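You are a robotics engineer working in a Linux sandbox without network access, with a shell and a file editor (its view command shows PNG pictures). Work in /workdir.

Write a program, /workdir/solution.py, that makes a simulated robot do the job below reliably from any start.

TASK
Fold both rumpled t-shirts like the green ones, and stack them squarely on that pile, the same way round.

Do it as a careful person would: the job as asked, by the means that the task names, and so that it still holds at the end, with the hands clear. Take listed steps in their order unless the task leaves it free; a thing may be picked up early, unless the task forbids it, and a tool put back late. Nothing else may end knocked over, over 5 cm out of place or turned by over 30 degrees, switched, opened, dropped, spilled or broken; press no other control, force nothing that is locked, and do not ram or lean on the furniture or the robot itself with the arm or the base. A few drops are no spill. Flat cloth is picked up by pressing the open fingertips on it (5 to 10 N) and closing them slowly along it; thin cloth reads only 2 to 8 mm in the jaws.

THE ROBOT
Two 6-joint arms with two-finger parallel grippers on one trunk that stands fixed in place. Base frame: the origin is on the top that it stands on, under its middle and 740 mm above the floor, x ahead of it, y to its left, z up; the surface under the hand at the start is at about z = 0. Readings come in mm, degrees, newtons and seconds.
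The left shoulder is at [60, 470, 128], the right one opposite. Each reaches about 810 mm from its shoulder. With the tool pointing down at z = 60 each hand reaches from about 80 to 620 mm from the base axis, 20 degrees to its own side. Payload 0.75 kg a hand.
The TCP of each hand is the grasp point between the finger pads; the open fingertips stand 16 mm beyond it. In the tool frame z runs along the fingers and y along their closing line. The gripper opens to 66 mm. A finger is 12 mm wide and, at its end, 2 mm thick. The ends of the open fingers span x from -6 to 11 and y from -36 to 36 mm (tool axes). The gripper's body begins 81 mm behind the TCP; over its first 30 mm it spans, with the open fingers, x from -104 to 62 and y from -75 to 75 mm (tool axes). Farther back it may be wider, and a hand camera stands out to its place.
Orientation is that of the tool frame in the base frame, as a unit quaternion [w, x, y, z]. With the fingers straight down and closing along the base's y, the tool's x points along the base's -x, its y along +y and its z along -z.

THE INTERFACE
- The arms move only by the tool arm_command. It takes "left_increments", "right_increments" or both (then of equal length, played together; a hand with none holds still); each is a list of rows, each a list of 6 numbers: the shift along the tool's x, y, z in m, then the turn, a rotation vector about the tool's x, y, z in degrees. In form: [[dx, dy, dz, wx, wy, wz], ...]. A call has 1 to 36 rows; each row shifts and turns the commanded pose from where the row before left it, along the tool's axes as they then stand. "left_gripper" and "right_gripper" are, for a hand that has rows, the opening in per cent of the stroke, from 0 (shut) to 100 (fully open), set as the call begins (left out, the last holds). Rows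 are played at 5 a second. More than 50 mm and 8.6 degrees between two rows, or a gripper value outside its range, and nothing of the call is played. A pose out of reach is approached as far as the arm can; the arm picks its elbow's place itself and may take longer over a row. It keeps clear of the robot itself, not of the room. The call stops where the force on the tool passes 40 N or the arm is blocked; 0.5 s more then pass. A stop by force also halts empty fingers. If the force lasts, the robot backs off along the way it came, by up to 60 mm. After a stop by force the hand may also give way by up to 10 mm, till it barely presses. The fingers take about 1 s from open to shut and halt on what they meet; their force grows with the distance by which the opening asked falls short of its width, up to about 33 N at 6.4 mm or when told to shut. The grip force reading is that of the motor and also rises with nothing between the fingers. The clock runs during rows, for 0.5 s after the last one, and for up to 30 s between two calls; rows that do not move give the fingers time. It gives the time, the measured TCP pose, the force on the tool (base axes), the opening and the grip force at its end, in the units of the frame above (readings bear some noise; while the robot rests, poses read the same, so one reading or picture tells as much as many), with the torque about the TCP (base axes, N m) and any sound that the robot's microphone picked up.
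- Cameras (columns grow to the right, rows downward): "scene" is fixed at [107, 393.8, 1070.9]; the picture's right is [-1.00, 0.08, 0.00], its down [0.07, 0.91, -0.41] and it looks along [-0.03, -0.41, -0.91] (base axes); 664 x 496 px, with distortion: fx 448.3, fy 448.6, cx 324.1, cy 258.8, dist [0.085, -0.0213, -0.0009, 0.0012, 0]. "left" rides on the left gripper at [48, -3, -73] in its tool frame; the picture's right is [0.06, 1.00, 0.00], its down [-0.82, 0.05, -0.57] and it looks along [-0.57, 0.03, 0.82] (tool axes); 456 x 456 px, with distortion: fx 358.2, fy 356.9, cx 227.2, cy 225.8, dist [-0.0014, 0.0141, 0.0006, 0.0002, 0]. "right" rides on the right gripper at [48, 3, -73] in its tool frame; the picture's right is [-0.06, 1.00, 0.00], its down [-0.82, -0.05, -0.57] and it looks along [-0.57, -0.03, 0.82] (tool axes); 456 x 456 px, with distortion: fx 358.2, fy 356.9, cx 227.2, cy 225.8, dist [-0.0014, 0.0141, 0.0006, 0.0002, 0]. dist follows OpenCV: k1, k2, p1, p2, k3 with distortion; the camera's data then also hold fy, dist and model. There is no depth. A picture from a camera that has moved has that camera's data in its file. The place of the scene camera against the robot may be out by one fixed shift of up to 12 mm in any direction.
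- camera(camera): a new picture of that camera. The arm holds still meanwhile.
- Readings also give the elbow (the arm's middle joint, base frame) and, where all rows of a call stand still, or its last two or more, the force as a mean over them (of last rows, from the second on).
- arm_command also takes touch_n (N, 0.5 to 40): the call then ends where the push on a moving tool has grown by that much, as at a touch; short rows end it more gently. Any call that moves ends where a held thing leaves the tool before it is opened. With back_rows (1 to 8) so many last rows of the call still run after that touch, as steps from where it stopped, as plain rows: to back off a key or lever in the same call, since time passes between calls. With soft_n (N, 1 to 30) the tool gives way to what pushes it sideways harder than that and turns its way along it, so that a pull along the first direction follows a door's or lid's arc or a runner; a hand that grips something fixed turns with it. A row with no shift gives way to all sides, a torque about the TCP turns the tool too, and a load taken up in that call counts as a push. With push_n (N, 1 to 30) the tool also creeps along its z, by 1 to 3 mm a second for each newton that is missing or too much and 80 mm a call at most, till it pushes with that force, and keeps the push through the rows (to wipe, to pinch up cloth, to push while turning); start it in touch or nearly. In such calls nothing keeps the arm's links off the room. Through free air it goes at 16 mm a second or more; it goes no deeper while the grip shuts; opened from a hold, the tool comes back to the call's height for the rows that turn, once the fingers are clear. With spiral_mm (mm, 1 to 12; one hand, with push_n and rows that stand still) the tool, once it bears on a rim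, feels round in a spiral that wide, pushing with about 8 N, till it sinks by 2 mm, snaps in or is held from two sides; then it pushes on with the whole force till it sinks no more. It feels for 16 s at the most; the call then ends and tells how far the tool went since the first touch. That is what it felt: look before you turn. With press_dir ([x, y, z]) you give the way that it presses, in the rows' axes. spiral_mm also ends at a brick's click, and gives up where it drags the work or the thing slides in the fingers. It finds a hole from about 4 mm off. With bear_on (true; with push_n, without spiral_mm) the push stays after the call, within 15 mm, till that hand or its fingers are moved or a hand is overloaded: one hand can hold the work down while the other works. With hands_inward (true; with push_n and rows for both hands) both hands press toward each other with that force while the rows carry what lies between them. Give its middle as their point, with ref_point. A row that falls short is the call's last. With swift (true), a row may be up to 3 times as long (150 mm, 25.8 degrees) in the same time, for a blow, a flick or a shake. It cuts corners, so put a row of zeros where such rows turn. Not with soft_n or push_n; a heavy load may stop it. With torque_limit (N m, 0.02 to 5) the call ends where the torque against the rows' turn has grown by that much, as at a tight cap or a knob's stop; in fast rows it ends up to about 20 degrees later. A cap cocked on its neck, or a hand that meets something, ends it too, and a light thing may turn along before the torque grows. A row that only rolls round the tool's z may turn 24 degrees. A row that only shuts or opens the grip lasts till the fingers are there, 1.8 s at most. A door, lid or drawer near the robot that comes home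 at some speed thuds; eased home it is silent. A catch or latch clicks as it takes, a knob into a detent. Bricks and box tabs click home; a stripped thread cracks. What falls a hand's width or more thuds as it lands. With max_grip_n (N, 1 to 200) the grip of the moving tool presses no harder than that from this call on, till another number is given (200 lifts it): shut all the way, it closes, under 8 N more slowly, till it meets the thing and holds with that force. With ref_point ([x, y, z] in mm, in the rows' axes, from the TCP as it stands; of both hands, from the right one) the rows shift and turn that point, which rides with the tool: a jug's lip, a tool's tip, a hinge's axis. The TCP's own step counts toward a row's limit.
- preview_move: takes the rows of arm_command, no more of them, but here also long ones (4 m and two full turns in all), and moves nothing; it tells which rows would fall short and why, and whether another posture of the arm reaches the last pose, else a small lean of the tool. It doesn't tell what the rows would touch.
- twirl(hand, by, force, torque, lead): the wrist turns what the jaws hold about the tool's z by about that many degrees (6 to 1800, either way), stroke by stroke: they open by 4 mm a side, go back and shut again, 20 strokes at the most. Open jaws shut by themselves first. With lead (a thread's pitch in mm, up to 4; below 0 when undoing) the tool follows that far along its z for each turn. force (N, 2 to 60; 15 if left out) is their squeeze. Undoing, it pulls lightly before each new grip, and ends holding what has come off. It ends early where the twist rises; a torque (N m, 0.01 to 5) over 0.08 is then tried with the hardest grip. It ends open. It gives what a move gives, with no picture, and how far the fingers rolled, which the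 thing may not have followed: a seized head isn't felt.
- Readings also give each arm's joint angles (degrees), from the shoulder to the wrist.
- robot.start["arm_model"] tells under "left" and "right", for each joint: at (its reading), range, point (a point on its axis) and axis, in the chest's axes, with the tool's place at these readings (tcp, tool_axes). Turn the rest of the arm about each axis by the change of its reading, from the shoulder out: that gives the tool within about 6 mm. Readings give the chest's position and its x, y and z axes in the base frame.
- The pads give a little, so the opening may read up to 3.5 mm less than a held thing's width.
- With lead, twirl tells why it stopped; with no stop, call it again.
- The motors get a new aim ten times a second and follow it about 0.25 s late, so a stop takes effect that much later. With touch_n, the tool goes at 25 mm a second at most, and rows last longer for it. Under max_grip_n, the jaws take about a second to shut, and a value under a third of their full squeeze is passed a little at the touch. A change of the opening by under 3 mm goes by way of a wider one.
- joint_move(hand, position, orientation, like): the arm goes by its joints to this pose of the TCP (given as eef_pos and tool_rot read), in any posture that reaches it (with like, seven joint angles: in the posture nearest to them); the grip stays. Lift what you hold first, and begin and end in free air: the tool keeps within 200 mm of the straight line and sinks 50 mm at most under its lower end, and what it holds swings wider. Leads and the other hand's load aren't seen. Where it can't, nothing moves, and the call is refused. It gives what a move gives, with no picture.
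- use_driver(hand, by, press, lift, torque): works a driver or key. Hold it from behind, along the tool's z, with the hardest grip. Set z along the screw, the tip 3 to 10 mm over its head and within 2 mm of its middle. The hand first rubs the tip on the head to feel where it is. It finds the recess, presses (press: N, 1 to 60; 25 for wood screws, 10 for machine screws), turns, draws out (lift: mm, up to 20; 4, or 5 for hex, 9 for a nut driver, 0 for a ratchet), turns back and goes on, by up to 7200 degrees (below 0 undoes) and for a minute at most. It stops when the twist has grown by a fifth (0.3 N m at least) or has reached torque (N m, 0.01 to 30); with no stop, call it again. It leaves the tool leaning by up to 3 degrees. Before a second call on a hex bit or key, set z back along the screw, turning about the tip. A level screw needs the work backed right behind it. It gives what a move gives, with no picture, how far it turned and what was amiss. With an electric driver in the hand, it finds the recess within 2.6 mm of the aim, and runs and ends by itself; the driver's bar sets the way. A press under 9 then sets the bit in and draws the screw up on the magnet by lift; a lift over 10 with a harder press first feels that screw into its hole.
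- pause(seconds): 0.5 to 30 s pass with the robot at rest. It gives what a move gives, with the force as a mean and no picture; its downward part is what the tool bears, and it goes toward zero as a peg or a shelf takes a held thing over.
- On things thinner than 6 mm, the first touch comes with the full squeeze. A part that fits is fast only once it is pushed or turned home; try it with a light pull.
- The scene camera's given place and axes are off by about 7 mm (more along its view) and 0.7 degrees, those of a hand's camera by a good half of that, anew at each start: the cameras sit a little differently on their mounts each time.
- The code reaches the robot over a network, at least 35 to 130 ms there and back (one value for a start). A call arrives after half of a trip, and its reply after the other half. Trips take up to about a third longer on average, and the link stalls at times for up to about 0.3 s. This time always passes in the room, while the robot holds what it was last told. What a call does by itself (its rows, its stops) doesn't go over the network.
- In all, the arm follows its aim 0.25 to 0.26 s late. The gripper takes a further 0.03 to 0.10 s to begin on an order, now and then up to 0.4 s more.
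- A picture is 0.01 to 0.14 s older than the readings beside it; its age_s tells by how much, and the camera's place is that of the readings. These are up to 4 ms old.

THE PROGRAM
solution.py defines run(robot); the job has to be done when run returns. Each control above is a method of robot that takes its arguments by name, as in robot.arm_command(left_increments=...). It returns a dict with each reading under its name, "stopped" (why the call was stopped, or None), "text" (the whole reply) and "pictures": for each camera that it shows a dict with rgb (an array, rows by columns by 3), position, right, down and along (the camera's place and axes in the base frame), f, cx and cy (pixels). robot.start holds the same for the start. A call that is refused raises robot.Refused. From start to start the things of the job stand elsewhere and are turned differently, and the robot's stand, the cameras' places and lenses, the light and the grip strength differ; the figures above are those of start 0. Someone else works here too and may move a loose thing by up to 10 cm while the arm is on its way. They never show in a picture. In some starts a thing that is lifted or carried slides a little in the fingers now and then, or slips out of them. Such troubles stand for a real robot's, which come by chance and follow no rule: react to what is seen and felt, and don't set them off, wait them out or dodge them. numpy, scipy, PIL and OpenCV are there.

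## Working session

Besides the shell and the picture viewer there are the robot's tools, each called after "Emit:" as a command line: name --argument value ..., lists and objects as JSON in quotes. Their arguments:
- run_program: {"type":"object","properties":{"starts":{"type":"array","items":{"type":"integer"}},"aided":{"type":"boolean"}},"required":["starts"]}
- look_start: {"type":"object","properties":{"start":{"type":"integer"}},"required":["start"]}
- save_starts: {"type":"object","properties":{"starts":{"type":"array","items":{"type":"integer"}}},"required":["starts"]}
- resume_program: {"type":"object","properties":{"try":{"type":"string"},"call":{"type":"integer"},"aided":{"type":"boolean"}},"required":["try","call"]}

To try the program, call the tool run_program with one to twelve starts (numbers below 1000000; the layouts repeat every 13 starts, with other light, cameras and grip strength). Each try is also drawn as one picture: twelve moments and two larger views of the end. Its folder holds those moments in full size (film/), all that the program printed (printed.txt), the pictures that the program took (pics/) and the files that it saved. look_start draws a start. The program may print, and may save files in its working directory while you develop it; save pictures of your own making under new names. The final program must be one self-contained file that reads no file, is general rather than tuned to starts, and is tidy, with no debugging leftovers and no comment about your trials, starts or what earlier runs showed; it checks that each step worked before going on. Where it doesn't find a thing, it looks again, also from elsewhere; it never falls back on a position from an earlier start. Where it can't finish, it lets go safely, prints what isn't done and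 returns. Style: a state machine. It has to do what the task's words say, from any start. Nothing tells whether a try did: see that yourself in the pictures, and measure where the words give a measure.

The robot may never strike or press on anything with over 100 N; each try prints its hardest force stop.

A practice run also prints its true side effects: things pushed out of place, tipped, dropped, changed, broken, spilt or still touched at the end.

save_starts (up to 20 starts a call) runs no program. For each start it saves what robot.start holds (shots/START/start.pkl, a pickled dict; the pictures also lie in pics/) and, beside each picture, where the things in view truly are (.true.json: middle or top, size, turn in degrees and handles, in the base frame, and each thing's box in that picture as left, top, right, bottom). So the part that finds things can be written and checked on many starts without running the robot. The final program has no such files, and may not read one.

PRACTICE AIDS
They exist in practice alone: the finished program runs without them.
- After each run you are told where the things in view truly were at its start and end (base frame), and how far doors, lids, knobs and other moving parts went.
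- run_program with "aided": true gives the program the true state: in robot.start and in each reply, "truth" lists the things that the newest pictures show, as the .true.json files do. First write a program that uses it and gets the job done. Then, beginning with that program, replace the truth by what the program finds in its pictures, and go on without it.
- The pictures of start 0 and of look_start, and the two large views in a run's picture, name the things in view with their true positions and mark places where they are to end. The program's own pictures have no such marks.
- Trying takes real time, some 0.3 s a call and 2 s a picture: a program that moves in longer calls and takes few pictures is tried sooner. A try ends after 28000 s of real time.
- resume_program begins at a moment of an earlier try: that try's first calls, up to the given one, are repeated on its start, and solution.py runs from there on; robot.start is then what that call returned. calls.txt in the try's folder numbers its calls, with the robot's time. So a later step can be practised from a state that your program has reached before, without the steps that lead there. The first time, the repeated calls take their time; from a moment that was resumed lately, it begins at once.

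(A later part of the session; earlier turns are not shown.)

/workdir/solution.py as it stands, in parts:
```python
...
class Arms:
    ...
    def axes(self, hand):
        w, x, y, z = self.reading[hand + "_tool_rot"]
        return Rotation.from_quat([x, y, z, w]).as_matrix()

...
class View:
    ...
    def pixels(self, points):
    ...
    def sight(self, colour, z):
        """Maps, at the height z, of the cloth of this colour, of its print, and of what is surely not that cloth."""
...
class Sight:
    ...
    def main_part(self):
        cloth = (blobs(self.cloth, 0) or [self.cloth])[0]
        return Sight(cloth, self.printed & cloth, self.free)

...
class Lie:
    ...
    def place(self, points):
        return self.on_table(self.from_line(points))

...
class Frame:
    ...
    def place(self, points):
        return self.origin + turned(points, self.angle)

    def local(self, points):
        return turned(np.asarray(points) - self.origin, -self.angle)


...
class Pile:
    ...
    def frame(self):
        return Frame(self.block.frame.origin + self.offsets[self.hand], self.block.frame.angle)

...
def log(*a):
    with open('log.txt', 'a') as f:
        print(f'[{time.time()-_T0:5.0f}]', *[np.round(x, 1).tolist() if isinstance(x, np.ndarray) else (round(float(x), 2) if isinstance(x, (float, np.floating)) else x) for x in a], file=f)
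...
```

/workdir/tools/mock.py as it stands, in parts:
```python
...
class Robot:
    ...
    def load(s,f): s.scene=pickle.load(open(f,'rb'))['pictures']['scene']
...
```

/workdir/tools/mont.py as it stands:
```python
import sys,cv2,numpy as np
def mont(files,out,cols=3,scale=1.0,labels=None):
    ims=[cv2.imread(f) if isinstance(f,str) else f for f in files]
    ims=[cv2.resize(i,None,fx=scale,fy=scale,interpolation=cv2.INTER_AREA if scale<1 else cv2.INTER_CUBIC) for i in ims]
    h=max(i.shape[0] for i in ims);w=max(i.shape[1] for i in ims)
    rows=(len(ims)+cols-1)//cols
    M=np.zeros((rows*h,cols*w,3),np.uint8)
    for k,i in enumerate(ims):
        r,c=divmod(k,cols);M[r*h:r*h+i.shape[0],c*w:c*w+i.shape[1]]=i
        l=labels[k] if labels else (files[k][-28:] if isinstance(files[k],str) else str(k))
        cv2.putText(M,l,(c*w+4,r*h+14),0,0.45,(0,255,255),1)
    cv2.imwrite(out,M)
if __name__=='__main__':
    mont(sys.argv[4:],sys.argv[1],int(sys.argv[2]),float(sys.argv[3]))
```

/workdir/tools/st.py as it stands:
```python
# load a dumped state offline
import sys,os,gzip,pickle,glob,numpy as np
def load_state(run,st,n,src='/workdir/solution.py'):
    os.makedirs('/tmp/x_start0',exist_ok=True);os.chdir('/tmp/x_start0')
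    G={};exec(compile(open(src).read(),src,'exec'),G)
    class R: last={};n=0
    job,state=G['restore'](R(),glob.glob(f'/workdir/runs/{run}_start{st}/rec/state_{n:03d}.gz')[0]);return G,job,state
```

```bash
cd /workdir && cat > tools/meas.py <<'E'
# meas.py RUN [only]: stacked shirts against the green ones, rectified from the left hand's view
import sys;sys.path.insert(0,'/workdir/tools')
from st import *
from mont import mont
import re,cv2
run=sys.argv[1];only=eval(sys.argv[2]) if len(sys.argv)>2 else None;ims=[];lab=[]
for d in sorted(glob.glob(f'/workdir/runs/{run}_*'),key=lambda d:int(d.split('start')[-1].split('_')[0])):
    st=int(d.split('start')[-1].split('_')[0]);last=0;first=True;cur=None
    if only and st not in only: continue
    for l in open(d+'/log.txt'):
        m=re.search(r'#(\d+) ',l)
        if m: last=int(m[1])
        if 'STATE' in l: cur=l.split()[-1];sn=last
        if cur=='measure_pile' and 'push_n' in l: cur='x'
        if cur=='measure_pile' and 'pic left' in l: gn=last
        if '] stacked' in l:
            G,job,_=load_state(run,st,sn,d+'/solution.py');pile=job.pile
            def view(n):
                r=pickle.load(open(f'{d}/rec/{n:03d}_left.pkl','rb'));job.arms.reading=r
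                return G['View'](r['pictures']['left'],job.arms.axes('left')@job.eyes.mount['left']),r
            def meas(n,col,z,name):
                v,r=view(n);s=v.sight(col,z).main_part();fr=pile.block.frame
                loc=fr.local(G['MAP_XY'][s.cloth]);b=G['Block'](s.cloth,fr.angle);own=b.frame.local(G['MAP_XY'][s.cloth])
                pr=v.sight(col,z+12).main_part().printed;pl=b.frame.local(G['MAP_XY'][pr])
                rect=cv2.minAreaRect(loc.astype(np.float32))[1]
                t=[x for x in r.get('truth') or [] if 'corners' in x and x['centre'][1]>200 and x['centre'][2]>40];tr=''
                if t and name!='green':
                    x=max(t,key=lambda x:x['centre'][2]);I=lambda p:np.round(p).astype(int).tolist()
                    tr=f"| true {I(x['centre'])} top {x['top_z']:.0f} neck {I(x['neck'])} hemx {x['own_corners'][0][0]:.0f} {x['own_corners'][1][0]:.0f} open {x['lies_open']}"
                print(st,n,name,'block',b.size.round(),'ptp',(np.ptp(own,axis=0)+2).round(),'lo',loc.min(0).round(),'hi',loc.max(0).round(),'fill %.2f'%(G['area'](s.cloth)/np.prod(np.array(rect)+2)),'ang %.0f'%G['wrap'](b.frame.angle-fr.angle),'out %.0f'%b.sticks_out,'print',int(G['area'](pr)),pl.mean(0).round(),tr,l.split(']]')[-1].strip()[:22] if name!='green' else '')
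                if name!='green':
                    u,w=np.mgrid[130:-130:-0.82,130:-130:-0.82];P=np.dstack([fr.place(np.dstack([u,w])),np.full(u.shape,z)]);uv=v.pixels(P).astype(np.float32)
                    im=cv2.remap(r['pictures']['left']['rgb'][:,:,::-1].copy(),uv[...,0],uv[...,1],cv2.INTER_CUBIC)
                    a,c=((130-pile.block.size/2)/0.82).astype(int),((130+pile.block.size/2)/0.82).astype(int)
                    cv2.rectangle(im,(a[1],a[0]),(c[1],c[0]),(0,0,255),1);ims.append(im);lab.append(f's{st} #{n}'+(' X' if ' not ' in l else ''))
            if first and os.environ.get('GREEN'): meas(gn,G['GREEN'],pile.top-12,'green')
            first=False
            meas(last,job.shirt.colour,pile.top+15,'b' if pile.top<50 else 'y')
mont(ims,'/workdir/pics/m1.png',6,1,lab)
E
GREEN=1 python3 tools/meas.py 020
```

```text
60 7 green block [187. 170.] ptp [199. 177.] lo [-97. -87.] hi [101.  87.] fill 0.89 ang 0 out 8 print 4860 [-16.  -2.]  
60 205 b block [173. 172.] ptp [181. 177.] lo [-94. -93.] hi [93. 94.] fill 0.92 ang -8 out 5 print 3776 [-23.  -9.]  None
60 514 y block [172. 178.] ptp [183. 188.] lo [-83. -85.] hi [105.  98.] fill 0.88 ang -4 out 8 print 4608 [-2. -1.]  None
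61 5 green block [188. 173.] ptp [202. 178.] lo [-96. -87.] hi [104.  89.] fill 0.90 ang 0 out 11 print 4912 [-18.  -4.]  
61 244 b block [170. 173.] ptp [186. 186.] lo [-90. -91.] hi [ 94. 100.] fill 0.83 ang -4 out 12 print 2848 [-7. -8.]  is not folded square
61 425 b block [175. 174.] ptp [189. 190.] lo [-96. -84.] hi [ 90. 104.] fill 0.83 ang -2 out 11 print 3272 [-15.  -5.]  None
61 634 y block [174. 180.] ptp [191. 194.] lo [-98. -90.] hi [ 90. 102.] fill 0.84 ang -1 out 14 print 4136 [-13.  -0.]  None
62 7 green block [188. 172.] ptp [199. 178.] lo [-96. -88.] hi [101.  88.] fill 0.90 ang 0 out 8 print 4924 [-17.  -1.]  
62 282 b block [169. 174.] ptp [183. 182.] lo [-87. -86.] hi [ 99. 101.] fill 0.88 ang -5 out 11 print 3096 [-16.   7.]  is not the size of the
62 588 b block [175. 178.] ptp [190. 185.] lo [-95. -83.] hi [ 97. 104.] fill 0.88 ang -5 out 13 print 3800 [-13.   4.]  None
63 5 green block [187. 172.] ptp [201. 179.] lo [-97. -88.] hi [103.  89.] fill 0.89 ang 0 out 10 print 4820 [-18.  -3.]  
63 220 b block [181. 193.] ptp [205. 207.] lo [-92. -94.] hi [110. 122.] fill 0.83 ang -5 out 21 print 4284 [-1. 10.]  does not lie squarely 
63 454 b block [189. 192.] ptp [210. 202.] lo [-105. -103.] hi [106.  98.] fill 0.83 ang 3 out 15 print 4352 [-7. -1.]  None
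63 694 y block [181. 184.] ptp [199. 197.] lo [-96. -88.] hi [102. 106.] fill 0.84 ang -4 out 14 print 5044 [-6.  4.]  None
64 7 green block [186. 168.] ptp [198. 175.] lo [-95. -85.] hi [101.  88.] fill 0.89 ang -0 out 9 print 4624 [-19.   0.]  
64 525 b block [168. 179.] ptp [182. 187.] lo [ -96. -101.] hi [84. 85.] fill 0.88 ang -1 out 12 print 3984 [-16.   8.]  None
65 5 green block [188. 172.] ptp [202. 179.] lo [-97. -88.] hi [103.  89.] fill 0.88 ang -0 out 10 print 4820 [-18.  -4.]  
65 359 b block [187. 188.] ptp [207. 199.] lo [-118.  -97.] hi [89. 98.] fill 0.83 ang 2 out 11 print 3536 [-14.  -0.]  is not folded square
65 553 b block [174. 183.] ptp [186. 191.] lo [-97. -87.] hi [ 88. 102.] fill 0.88 ang 1 out 6 print 3932 [-20.   2.]  None
65 756 y block [177. 168.] ptp [198. 177.] lo [-95. -82.] hi [102.  92.] fill 0.84 ang 1 out 16 print 4176 [-4.  3.]  None
66 7 green block [187. 171.] ptp [199. 178.] lo [-95. -87.] hi [102.  89.] fill 0.89 ang 0 out 10 print 4824 [-18.  -1.]  
66 204 b block [175. 177.] ptp [194. 182.] lo [-96. -88.] hi [96. 97.] fill 0.87 ang -5 out 16 print 4228 [-5. 10.]  None
66 456 y block [177. 183.] ptp [188. 189.] lo [-99. -93.] hi [92. 94.] fill 0.89 ang 2 out 9 print 4784 [-10.  12.]  None
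67 7 green block [189. 172.] ptp [201. 178.] lo [-97. -88.] hi [102.  89.] fill 0.90 ang 0 out 8 print 4948 [-17.  -2.]  
67 313 b block [168. 178.] ptp [181. 191.] lo [-81. -96.] hi [99. 93.] fill 0.86 ang -3 out 10 print 3412 [-18.  -9.]  is not the size of the
67 510 b block [176. 175.] ptp [188. 181.] lo [-89. -80.] hi [101. 102.] fill 0.90 ang -5 out 9 print 4104 [-15.  -2.]  None
68 5 green block [187. 173.] ptp [202. 179.] lo [-96. -88.] hi [104.  89.] fill 0.89 ang 0 out 11 print 4876 [-18.  -3.]  
68 206 b block [168. 176.] ptp [184. 186.] lo [ -90. -100.] hi [100. 100.] fill 0.87 ang -10 out 12 print 3044 [-21. -13.]  does not lie squarely 
68 549 b block [175. 172.] ptp [195. 181.] lo [-86. -96.] hi [102.  92.] fill 0.85 ang -5 out 17 print 2928 [-13.  -5.]  is not folded square
69 7 green block [188. 173.] ptp [201. 178.] lo [-97. -88.] hi [103.  88.] fill 0.89 ang 0 out 10 print 4916 [-17.  -3.]  
69 238 b block [181. 177.] ptp [200. 184.] lo [-97. -90.] hi [101.  94.] fill 0.87 ang -1 out 16 print 4292 [-8. -3.]  None
69 431 y block [177. 172.] ptp [193. 180.] lo [-96. -97.] hi [95. 82.] fill 0.88 ang 1 out 13 print 4904 [-20.  -4.]  None
70 7 green block [187. 168.] ptp [199. 174.] lo [-96. -85.] hi [100.  87.] fill 0.89 ang 0 out 8 print 4792 [-16.   0.]  
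70 366 b block [180. 190.] ptp [195. 198.] lo [ -97. -108.] hi [96. 95.] fill 0.87 ang 4 out 11 print 3804 [-4.  7.]  None
71 5 green block [188. 173.] ptp [201. 178.] lo [-97. -88.] hi [102.  88.] fill 0.90 ang -0 out 9 print 4948 [-17.  -3.]  
71 229 b block [182. 184.] ptp [195. 190.] lo [-99. -87.] hi [ 94. 100.] fill 0.90 ang -0 out 10 print 4220 [-5.  5.]  None
71 458 y block [170. 181.] ptp [197. 190.] lo [-95. -93.] hi [98. 95.] fill 0.83 ang 2 out 22 print 3384 [-4. -3.]  is not folded square
```

View /workdir/pics/m1.png

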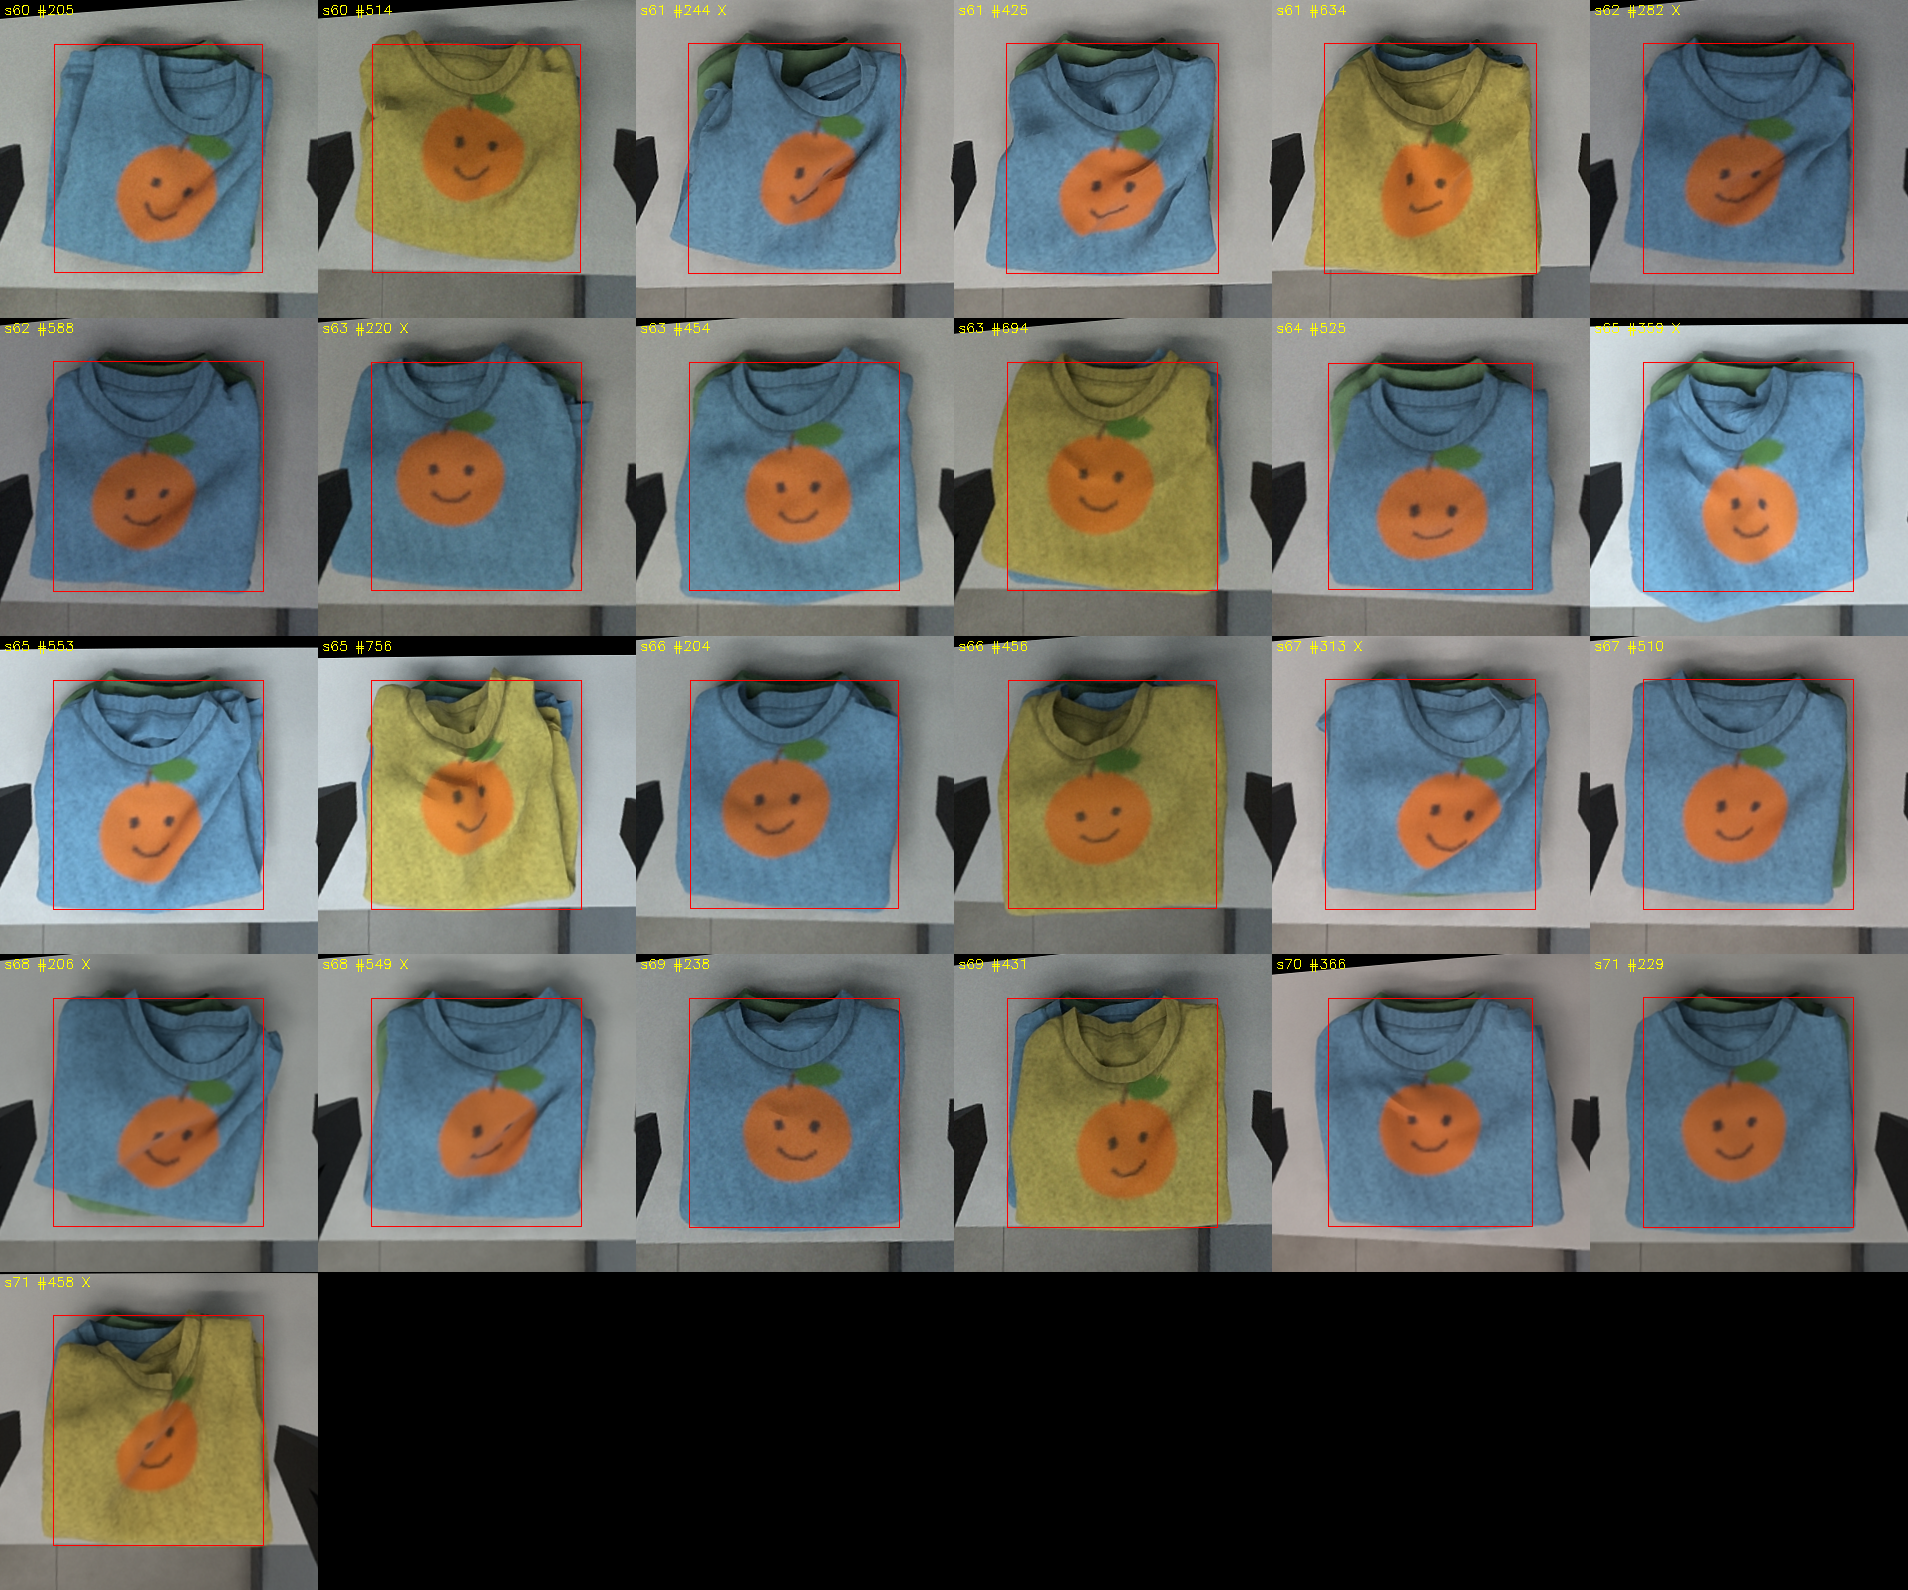

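```bash
cd /workdir; wc -l src/*.py; cat src/a_head.py src/b_arms.py
```

```text
    55 src/a_head.py
   278 src/b_arms.py
   268 src/c_vision.py
   227 src/d_shape.py
    65 src/dbg.py
    27 src/e1.py
    19 src/e2.py
    18 src/e3.py
    68 src/e4.py
   245 src/e_hands.py
   585 src/f_job.py
    66 src/lib0.py
    16 src/r13.py
    20 src/x1.py
  1957 total
import itertools
import re

import cv2
import numpy as np
from scipy import ndimage, optimize
from scipy.spatial.transform import Rotation

HANDS = ("left", "right")
OTHER = {"left": "right", "right": "left"}
SIDE = {"left": 1.0, "right": -1.0}


class Setback(Exception):
    """A step did not work, so the shirt has to be looked at anew."""


class Missed(Setback):
    """The cloth was not caught and lies much as it did, so the step may be tried again."""


class Blocked(Setback):
    """A move did not get to its end."""


def unit(v):
    v = np.asarray(v, float)
    return v / max(np.linalg.norm(v), 1e-9)


def norm(v):
    return float(np.linalg.norm(v))


def heading(v):
    return float(np.degrees(np.arctan2(v[1], v[0])))


def towards(degrees):
    return np.array([np.cos(np.radians(degrees)), np.sin(np.radians(degrees))])


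def wrap(degrees, period=360.0):
    return (degrees + period / 2) % period - period / 2


def across(v):
    """The vector turned a quarter turn to the left."""
    return np.array([-v[1], v[0]], float)


def turned(points, degrees):
    c, s = towards(degrees)
    return np.asarray(points, float) @ np.array([[c, s], [-s, c]])


# ---------------------------------------------------------------- the arms
# A pose is [x, y, z, yaw, lean, sway] in mm and degrees, and x, y, z is the
# point between the fingertips. Upright, the fingers point down, the hand camera
# looks toward the heading yaw, and the jaws close across that heading. Lean
# tips the fingers away from the arm's shoulder, sway tips them to its left.

UPPER_ARM, FOREARM, HAND_LENGTH, FULL_REACH = 306.0, 300.0, 216.0, 800.0
FINGERTIPS = np.array([2.0, 0.0, 16.0])
STROKE, MARGIN = 66.0, 16.0
HAND_BALLS = np.array([[0, 0, -15, 22], [0, 0, -55, 35], [0, 55, -112, 26], [0, -55, -112, 26], [-82, 0, -115, 28],
                       [-45, 0, -115, 35], [45, 0, -100, 30], [0, 0, -125, 50], [0, 0, -175, 45]], float)


def pose(xy, z, yaw, lean=0.0, sway=0.0):
    return np.array([xy[0], xy[1], z, yaw, lean, sway], float)


def tipping(lean, sway, bearing):
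    x, y = turned([lean, sway], bearing)
    return Rotation.from_rotvec([y, -x, 0.0], degrees=True).as_matrix()


class Arms:
    """Keeps the commanded poses and turns way points into rows."""

    def __init__(self, robot):
        self.robot = robot
        self.reading = robot.start
        chest = np.array(robot.start["chest position"])
        self.shoulder = {h: chest + robot.start["arm_model"][h]["point"][1] for h in HANDS}
        self.aim = {h: self.measured(h) for h in HANDS}
        self.sent = dict(self.aim)
        self.jaws = {h: STROKE for h in HANDS}
        self.obstacle = None

    def axes(self, hand):
        w, x, y, z = self.reading[hand + "_tool_rot"]
        return Rotation.from_quat([x, y, z, w]).as_matrix()

    def tips(self, hand):
        return self.reading[hand + "_eef_pos"] + self.axes(hand) @ FINGERTIPS

    def opening(self, hand):
        return self.reading[hand + "_opening"]

    def push(self, hand):
        return self.reading[hand + "_contact_force"][2]

    def bearing(self, hand, xy):
        return heading(np.asarray(xy[:2]) - self.shoulder[hand][:2])

    def radius(self, hand, xy):
        return norm(np.asarray(xy[:2]) - self.shoulder[hand][:2])

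    def tool_axes(self, hand, p):
        spin = Rotation.from_euler("z", p[3], degrees=True).as_matrix()
        return tipping(p[4], p[5], self.bearing(hand, p)) @ spin @ np.diag([-1.0, 1.0, -1.0])

    def measured(self, hand):
        tips, axes = self.tips(hand), self.axes(hand)
        bearing = self.bearing(hand, tips)
        lean, sway = turned(unit(axes[:2, 2]), -bearing) * np.degrees(np.arccos(np.clip(-axes[2, 2], -1, 1)))
        yaw = heading(-(tipping(lean, sway, bearing).T @ axes)[:, 0])
        by_joints = bearing + SIDE[hand] * self.reading[hand + "_joint angles"][6]
        return pose(tips, tips[2], by_joints + wrap(yaw - by_joints), lean, sway)

    def lag(self, hand):
        """How far the soft joints have left the hand short of its commanded pose."""
        most = np.array([22.0, 22.0, 42.0, 5.0, 5.0, 5.0])
        return np.clip(self.sent[hand] - self.measured(hand), -most, most)

    def resync(self, hand):
        """Stops and presses shift the robot's commanded pose; at rest in free air it lies just above the reading."""
        self.sent[hand] = self.measured(hand) + [0, 0, 5, 0, 0, 0]

    def links(self, hand, p, leans):
        """For the pose with each of these leans: the fingers' direction, and the wrist and elbow from the shoulder."""
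        tilt = np.radians(turned(np.c_[leans, np.full(len(leans), p[5])], self.bearing(hand, p)))
        angle = np.linalg.norm(tilt, axis=1)
        fingers = np.c_[tilt * np.sinc(angle / np.pi)[:, None], -np.cos(angle)]
        wrist = p[:3] - HAND_LENGTH * fingers - self.shoulder[hand]
        span = np.linalg.norm(wrist, axis=1)
        radius = np.linalg.norm(wrist[:, :2], axis=1)
        bend = np.arccos(np.clip((UPPER_ARM ** 2 + span ** 2 - FOREARM ** 2) / (2 * UPPER_ARM * span), -1, 1))
        pitch = np.arctan2(radius, wrist[:, 2]) - bend
        return fingers, wrist, UPPER_ARM * np.c_[wrist[:, :2] * (np.sin(pitch) / radius)[:, None], np.cos(pitch)]

    def strain(self, hand, p, leans):
        """How far (mm or degrees) the pose, with each of these leans, is beyond what the arm does with ease."""
        fingers, wrist, elbow = self.links(hand, p, leans)
        out = wrist[:, :2] / np.linalg.norm(wrist[:, :2], axis=1)[:, None]
        wrist_bend = np.degrees(np.arccos(np.clip(((wrist - elbow) * fingers).sum(1) / FOREARM, -1, 1)))
        # The back of the upper arm stays over the table, since walls may stand beyond it.
        behind = np.maximum(25 - 0.96 * (elbow[:, :2] * out).sum(1) + 0.19 * elbow[:, 2], 0)
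        beside = behind * np.abs(out[:, 1]) + 55 * np.abs(out[:, 0])
        ahead = wrist[:, :2] @ towards(self.bearing(hand, p))
        span = np.linalg.norm(wrist, axis=1)
        # A straight wrist cannot steer the hand, so the fingers always point lower than the forearm.
        droop = np.degrees(np.arcsin(np.clip((wrist - elbow)[:, 2] / FOREARM, -1, 1)) - np.arcsin(fingers[:, 2]))
        return np.max([span - 580, 150 - ahead, wrist_bend - 118, 5 * (13 - droop), behind - 200, beside - 105, 0 * span], axis=0)

    def forearm_roll(self, hand, p):
        fingers, wrist, elbow = (v[0] for v in self.links(hand, p, [p[4]]))
        left = np.r_[across(unit(wrist[:2])), 0.0]
        return abs(heading([fingers @ np.cross(left, unit(wrist - elbow)), fingers @ left]))

    def balls(self, hand, p):
        """The arm in this pose as a row of balls: x, y, z and radius."""
        _, wrist, elbow = (v[0] for v in self.links(hand, p, [p[4]]))
        arm = self.shoulder[hand] + np.vstack([np.linspace(wrist, elbow, 7), np.linspace(elbow, np.zeros(3), 7)])
        return np.vstack([np.c_[p[:3] + HAND_BALLS[:, :3] @ self.tool_axes(hand, p).T, HAND_BALLS[:, 3]],
                          np.c_[arm, np.full(len(arm), 42.0)]])

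    def clearance(self, poses):
        """The least gap between the arms in these poses, and between them and the trunk."""
        balls = [self.balls(hand, p) for hand, p in poses.items()]
        gaps = [np.min(np.linalg.norm(b[:, :2], axis=1) - b[:, 3] - np.where(b[:, 2] < 50, 52, 22)) for b in balls]
        if len(balls) == 2:
            a, b = balls
            gaps.append(np.min(np.linalg.norm(a[:, None, :3] - b[:, :3], axis=2) - a[:, None, 3] - b[:, 3]) - 12)
        return min(gaps)

    def crowding(self, hand, p):
        """How deep the hand in this pose would be in the obstacle."""
        balls = self.balls(hand, p)
        return max(0.0, np.max(balls[:, 3] - self.obstacle.distance(balls[:, :3]))) if self.obstacle else 0.0

    def nearest_hand(self, xy):
        return min(HANDS, key=lambda h: self.radius(h, xy))

    def tipped(self, hand, xy, z, yaw, tilt):
        """The pose in which the fingers are tipped toward the direction of tilt, by as many degrees as it is long."""
        return pose(xy, z, yaw, *turned(tilt, -self.bearing(hand, xy)))

    def tilt(self, hand):
        return turned(self.aim[hand][4:], self.bearing(hand, self.aim[hand]))

    def postures(self, hand, xy, level, closing, care, slant, twists=(-100, 100)):
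        """Poses at this place, best first, each with what speaks against it.

        The jaws should close along the heading closing; care tells how much that matters.
        The line from one fingertip to the other rises toward that heading by slant degrees.
        """
        bearing = self.bearing(hand, xy)
        found = []
        for twist in [0.0, *(wrap(closing + 90 - bearing) + np.arange(-360, 361, 15))]:
            awry = wrap(bearing + twist + 90 - closing, 180.0)
            for pitch in range(-40, 61, 10) if twists[0] <= twist <= twists[1] else ():
                tilt = pitch * towards(bearing + twist) + slant * towards(closing + awry)
                p = self.tipped(hand, xy, level + 22.0, bearing + twist, tilt)
                if self.strain(hand, p, [p[4]])[0] == 0 and (abs(p[5]) < 1 or self.forearm_roll(hand, p) < 50):
                    crowding = self.crowding(hand, p - [0, 0, 15, 0, 0, 0])
                    found.append((care * awry ** 2 + pitch ** 2 + 0.05 * twist ** 2 + 8 * crowding ** 2, p))
        return sorted((f for f in found if self.clearance({hand: f[1]}) > MARGIN), key=lambda f: f[0])

    def best_postures(self, options):
        """Of each hand's postures, those that go best together, with their cost; None if none do."""
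        for choice in sorted(itertools.product(*options.values()), key=lambda c: sum(f[0] for f in c))[:3000]:
            poses = {hand: f[1] for hand, f in zip(options, choice)}
            raised = {hand: p + [0, 0, 100, 0, 0, 0] for hand, p in poses.items()}
            if self.clearance({**self.sent, **poses}) > MARGIN and self.clearance({**self.sent, **raised}) > 0:
                return poses, sum(f[0] for f in choice)
        return None, np.inf

    def within_reach(self, hand, p):
        """The pose, with its lean changed as little as it takes for the arm to get there."""
        out = p[:3] - self.shoulder[hand]
        p = p - np.r_[unit(out[:2]) * max(0.0, norm(out) - FULL_REACH), 0, 0, 0, 0]
        leans = p[4] + np.arange(-120.0, 120.5, 0.5)
        leans = leans[(leans > -50) & (leans < 115)]
        best = np.argmin(self.strain(hand, p, leans) * 100 + np.abs(leans - p[4]))
        return np.r_[p[:4], leans[best], p[5]]

    def can_follow(self, ways):
        """Whether the hands can go through these way points without meeting anything or twisting too far."""
        for points in zip(*(np.concatenate([np.linspace(a, b, 5) for a, b in zip(w, w[1:])]) for w in ways.values())):
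            poses = {h: self.within_reach(h, p) for h, p in zip(ways, points)}
            if self.clearance(poses) < -8 or any(abs(p[3] - self.bearing(h, p)) > 160 for h, p in poses.items()):
                return False
        return True

    def between(self, hand, a, b, share, swing):
        p = a + (b - a) * share
        if swing:
            radius = self.radius(hand, a) * (1 - share) + self.radius(hand, b) * share
            bearing = self.bearing(hand, a) * (1 - share) + self.bearing(hand, b) * share
            p[:2] = self.shoulder[hand][:2] + radius * towards(bearing)
        return self.within_reach(hand, p)

    def plan(self, ways, speed, swing):
        """Poses, one a row, that take the hands through their way points in step."""
        rows = {h: [] for h in ways}
        start = dict(self.aim)
        shares = np.linspace(0, 1, 13)
        for ends in zip(*ways.values()):
            ends = dict(zip(ways, ends))
            cost = np.full(len(shares) - 1, 1e-6)
            for h in ways:
                steps = np.diff([self.between(h, start[h], ends[h], s, swing) for s in shares], axis=0)
                cost = np.max([cost, np.linalg.norm(steps[:, :3], axis=1) / (speed / 5),
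                               np.linalg.norm(steps[:, 3:], axis=1) / max(7.5, speed / 32)], axis=0)
            total = np.r_[0, np.cumsum(cost)]
            count = max(1, int(np.ceil(total[-1] - 0.02)))
            for share in np.interp(np.linspace(0, total[-1], count + 1)[1:], total, shares):
                for h in ways:
                    rows[h].append(self.between(h, start[h], ends[h], share, swing))
            start.update(ends)
        return rows

    def clearance_on(self, ways, swing=False):
        rows = self.plan(ways, 200.0, swing)
        return min(self.clearance({**self.sent, **dict(zip(rows, poses))}) for poses in zip(*rows.values()))

    def increments(self, rows, most_shift, most_turn):
        """Rows for arm_command; a step that is too long for one row is split."""
        out = {h: [] for h in rows}
        last = dict(self.sent)
        for poses in zip(*rows.values()):
            steps = {}
            for h, p in zip(rows, poses):
                old, new = self.tool_axes(h, last[h]), self.tool_axes(h, p)
                steps[h] = (old, p[:3] - last[h][:3] - (new - old) @ FINGERTIPS,
                            Rotation.from_matrix(old.T @ new).as_rotvec(degrees=True))
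                last[h] = p
            parts = 1 + int(max(max(norm(s) / most_shift, norm(t) / most_turn) for _, s, t in steps.values()))
            for h, (axes, shift, turn) in steps.items():
                for _ in range(parts):
                    out[h].append(np.r_[axes.T @ shift / 1000 / parts, turn / parts].tolist())
                    axes = axes @ Rotation.from_rotvec(turn / parts, degrees=True).as_matrix()
        return out

    def move(self, ways, speed=230.0, swing=False, jaws=None, wait=0, **options):
        """Takes each hand through its way point or list of them; jaws gives openings in mm.

        Tells whether a touch that was asked for ended the move, and raises Blocked if anything else did.
        """
        ways = {h: np.atleast_2d(w).astype(float) for h, w in ways.items()}
        poses = self.plan(ways, speed, swing)
        scale = 3 if options.get("swift") else 1
        rows = self.increments(poses, 49.8 * scale, 8.55 * scale)
        before = dict(self.sent)
        for h in ways:
            rows[h] += [[0.0] * 6] * wait
            self.aim[h], self.sent[h] = ways[h][-1], poses[h][-1]
            if jaws and h in jaws:
                self.jaws[h] = jaws[h]
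                options[h + "_gripper"] = float(np.clip(100 * jaws[h] / STROKE, 0, 100))
        for first in range(0, len(next(iter(rows.values()))), 36):
            part = {h + "_increments": r[first:first + 36] for h, r in rows.items()}
            self.reading = self.robot.arm_command(**part, **options)
            why = self.reading["stopped"]
            if why and "as was asked" in why:
                for h in ways:
                    self.aim[h] = self.sent[h] = self.nearest_on_way(h, [before[h]] + poses[h])
                return True
            shortfalls = re.findall(r"(\w+) hand out of reach.*?short by ([\d.]+) mm and ([\d.]+) deg", self.reading["text"])
            if why or any(max(float(mm), float(degrees)) > 20 for _, mm, degrees in shortfalls):
                for h in ways:
                    self.aim[h] = self.sent[h] = self.measured(h)
                raise Blocked(why or "a pose was out of reach")
            for hand, _, _ in shortfalls:
                self.resync(hand)
        return False

    def nearest_on_way(self, hand, way):
        dense = np.concatenate([np.linspace(a, b, 30) for a, b in zip(way, way[1:])])
        return dense[np.argmin(np.linalg.norm(dense[:, :3] - self.tips(hand), axis=1))]

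    def stay(self, hands, **options):
        return self.move({h: self.aim[h] for h in hands}, **options)

    def shifted(self, hand, xy=(0.0, 0.0), z=0.0, tilt=(0.0, 0.0)):
        return self.aim[hand] + np.r_[xy[:2], z, 0.0, turned(tilt, -self.bearing(hand, self.aim[hand]))]

    def at_height(self, hand, z):
        return self.shifted(hand, z=z - self.aim[hand][2])
```

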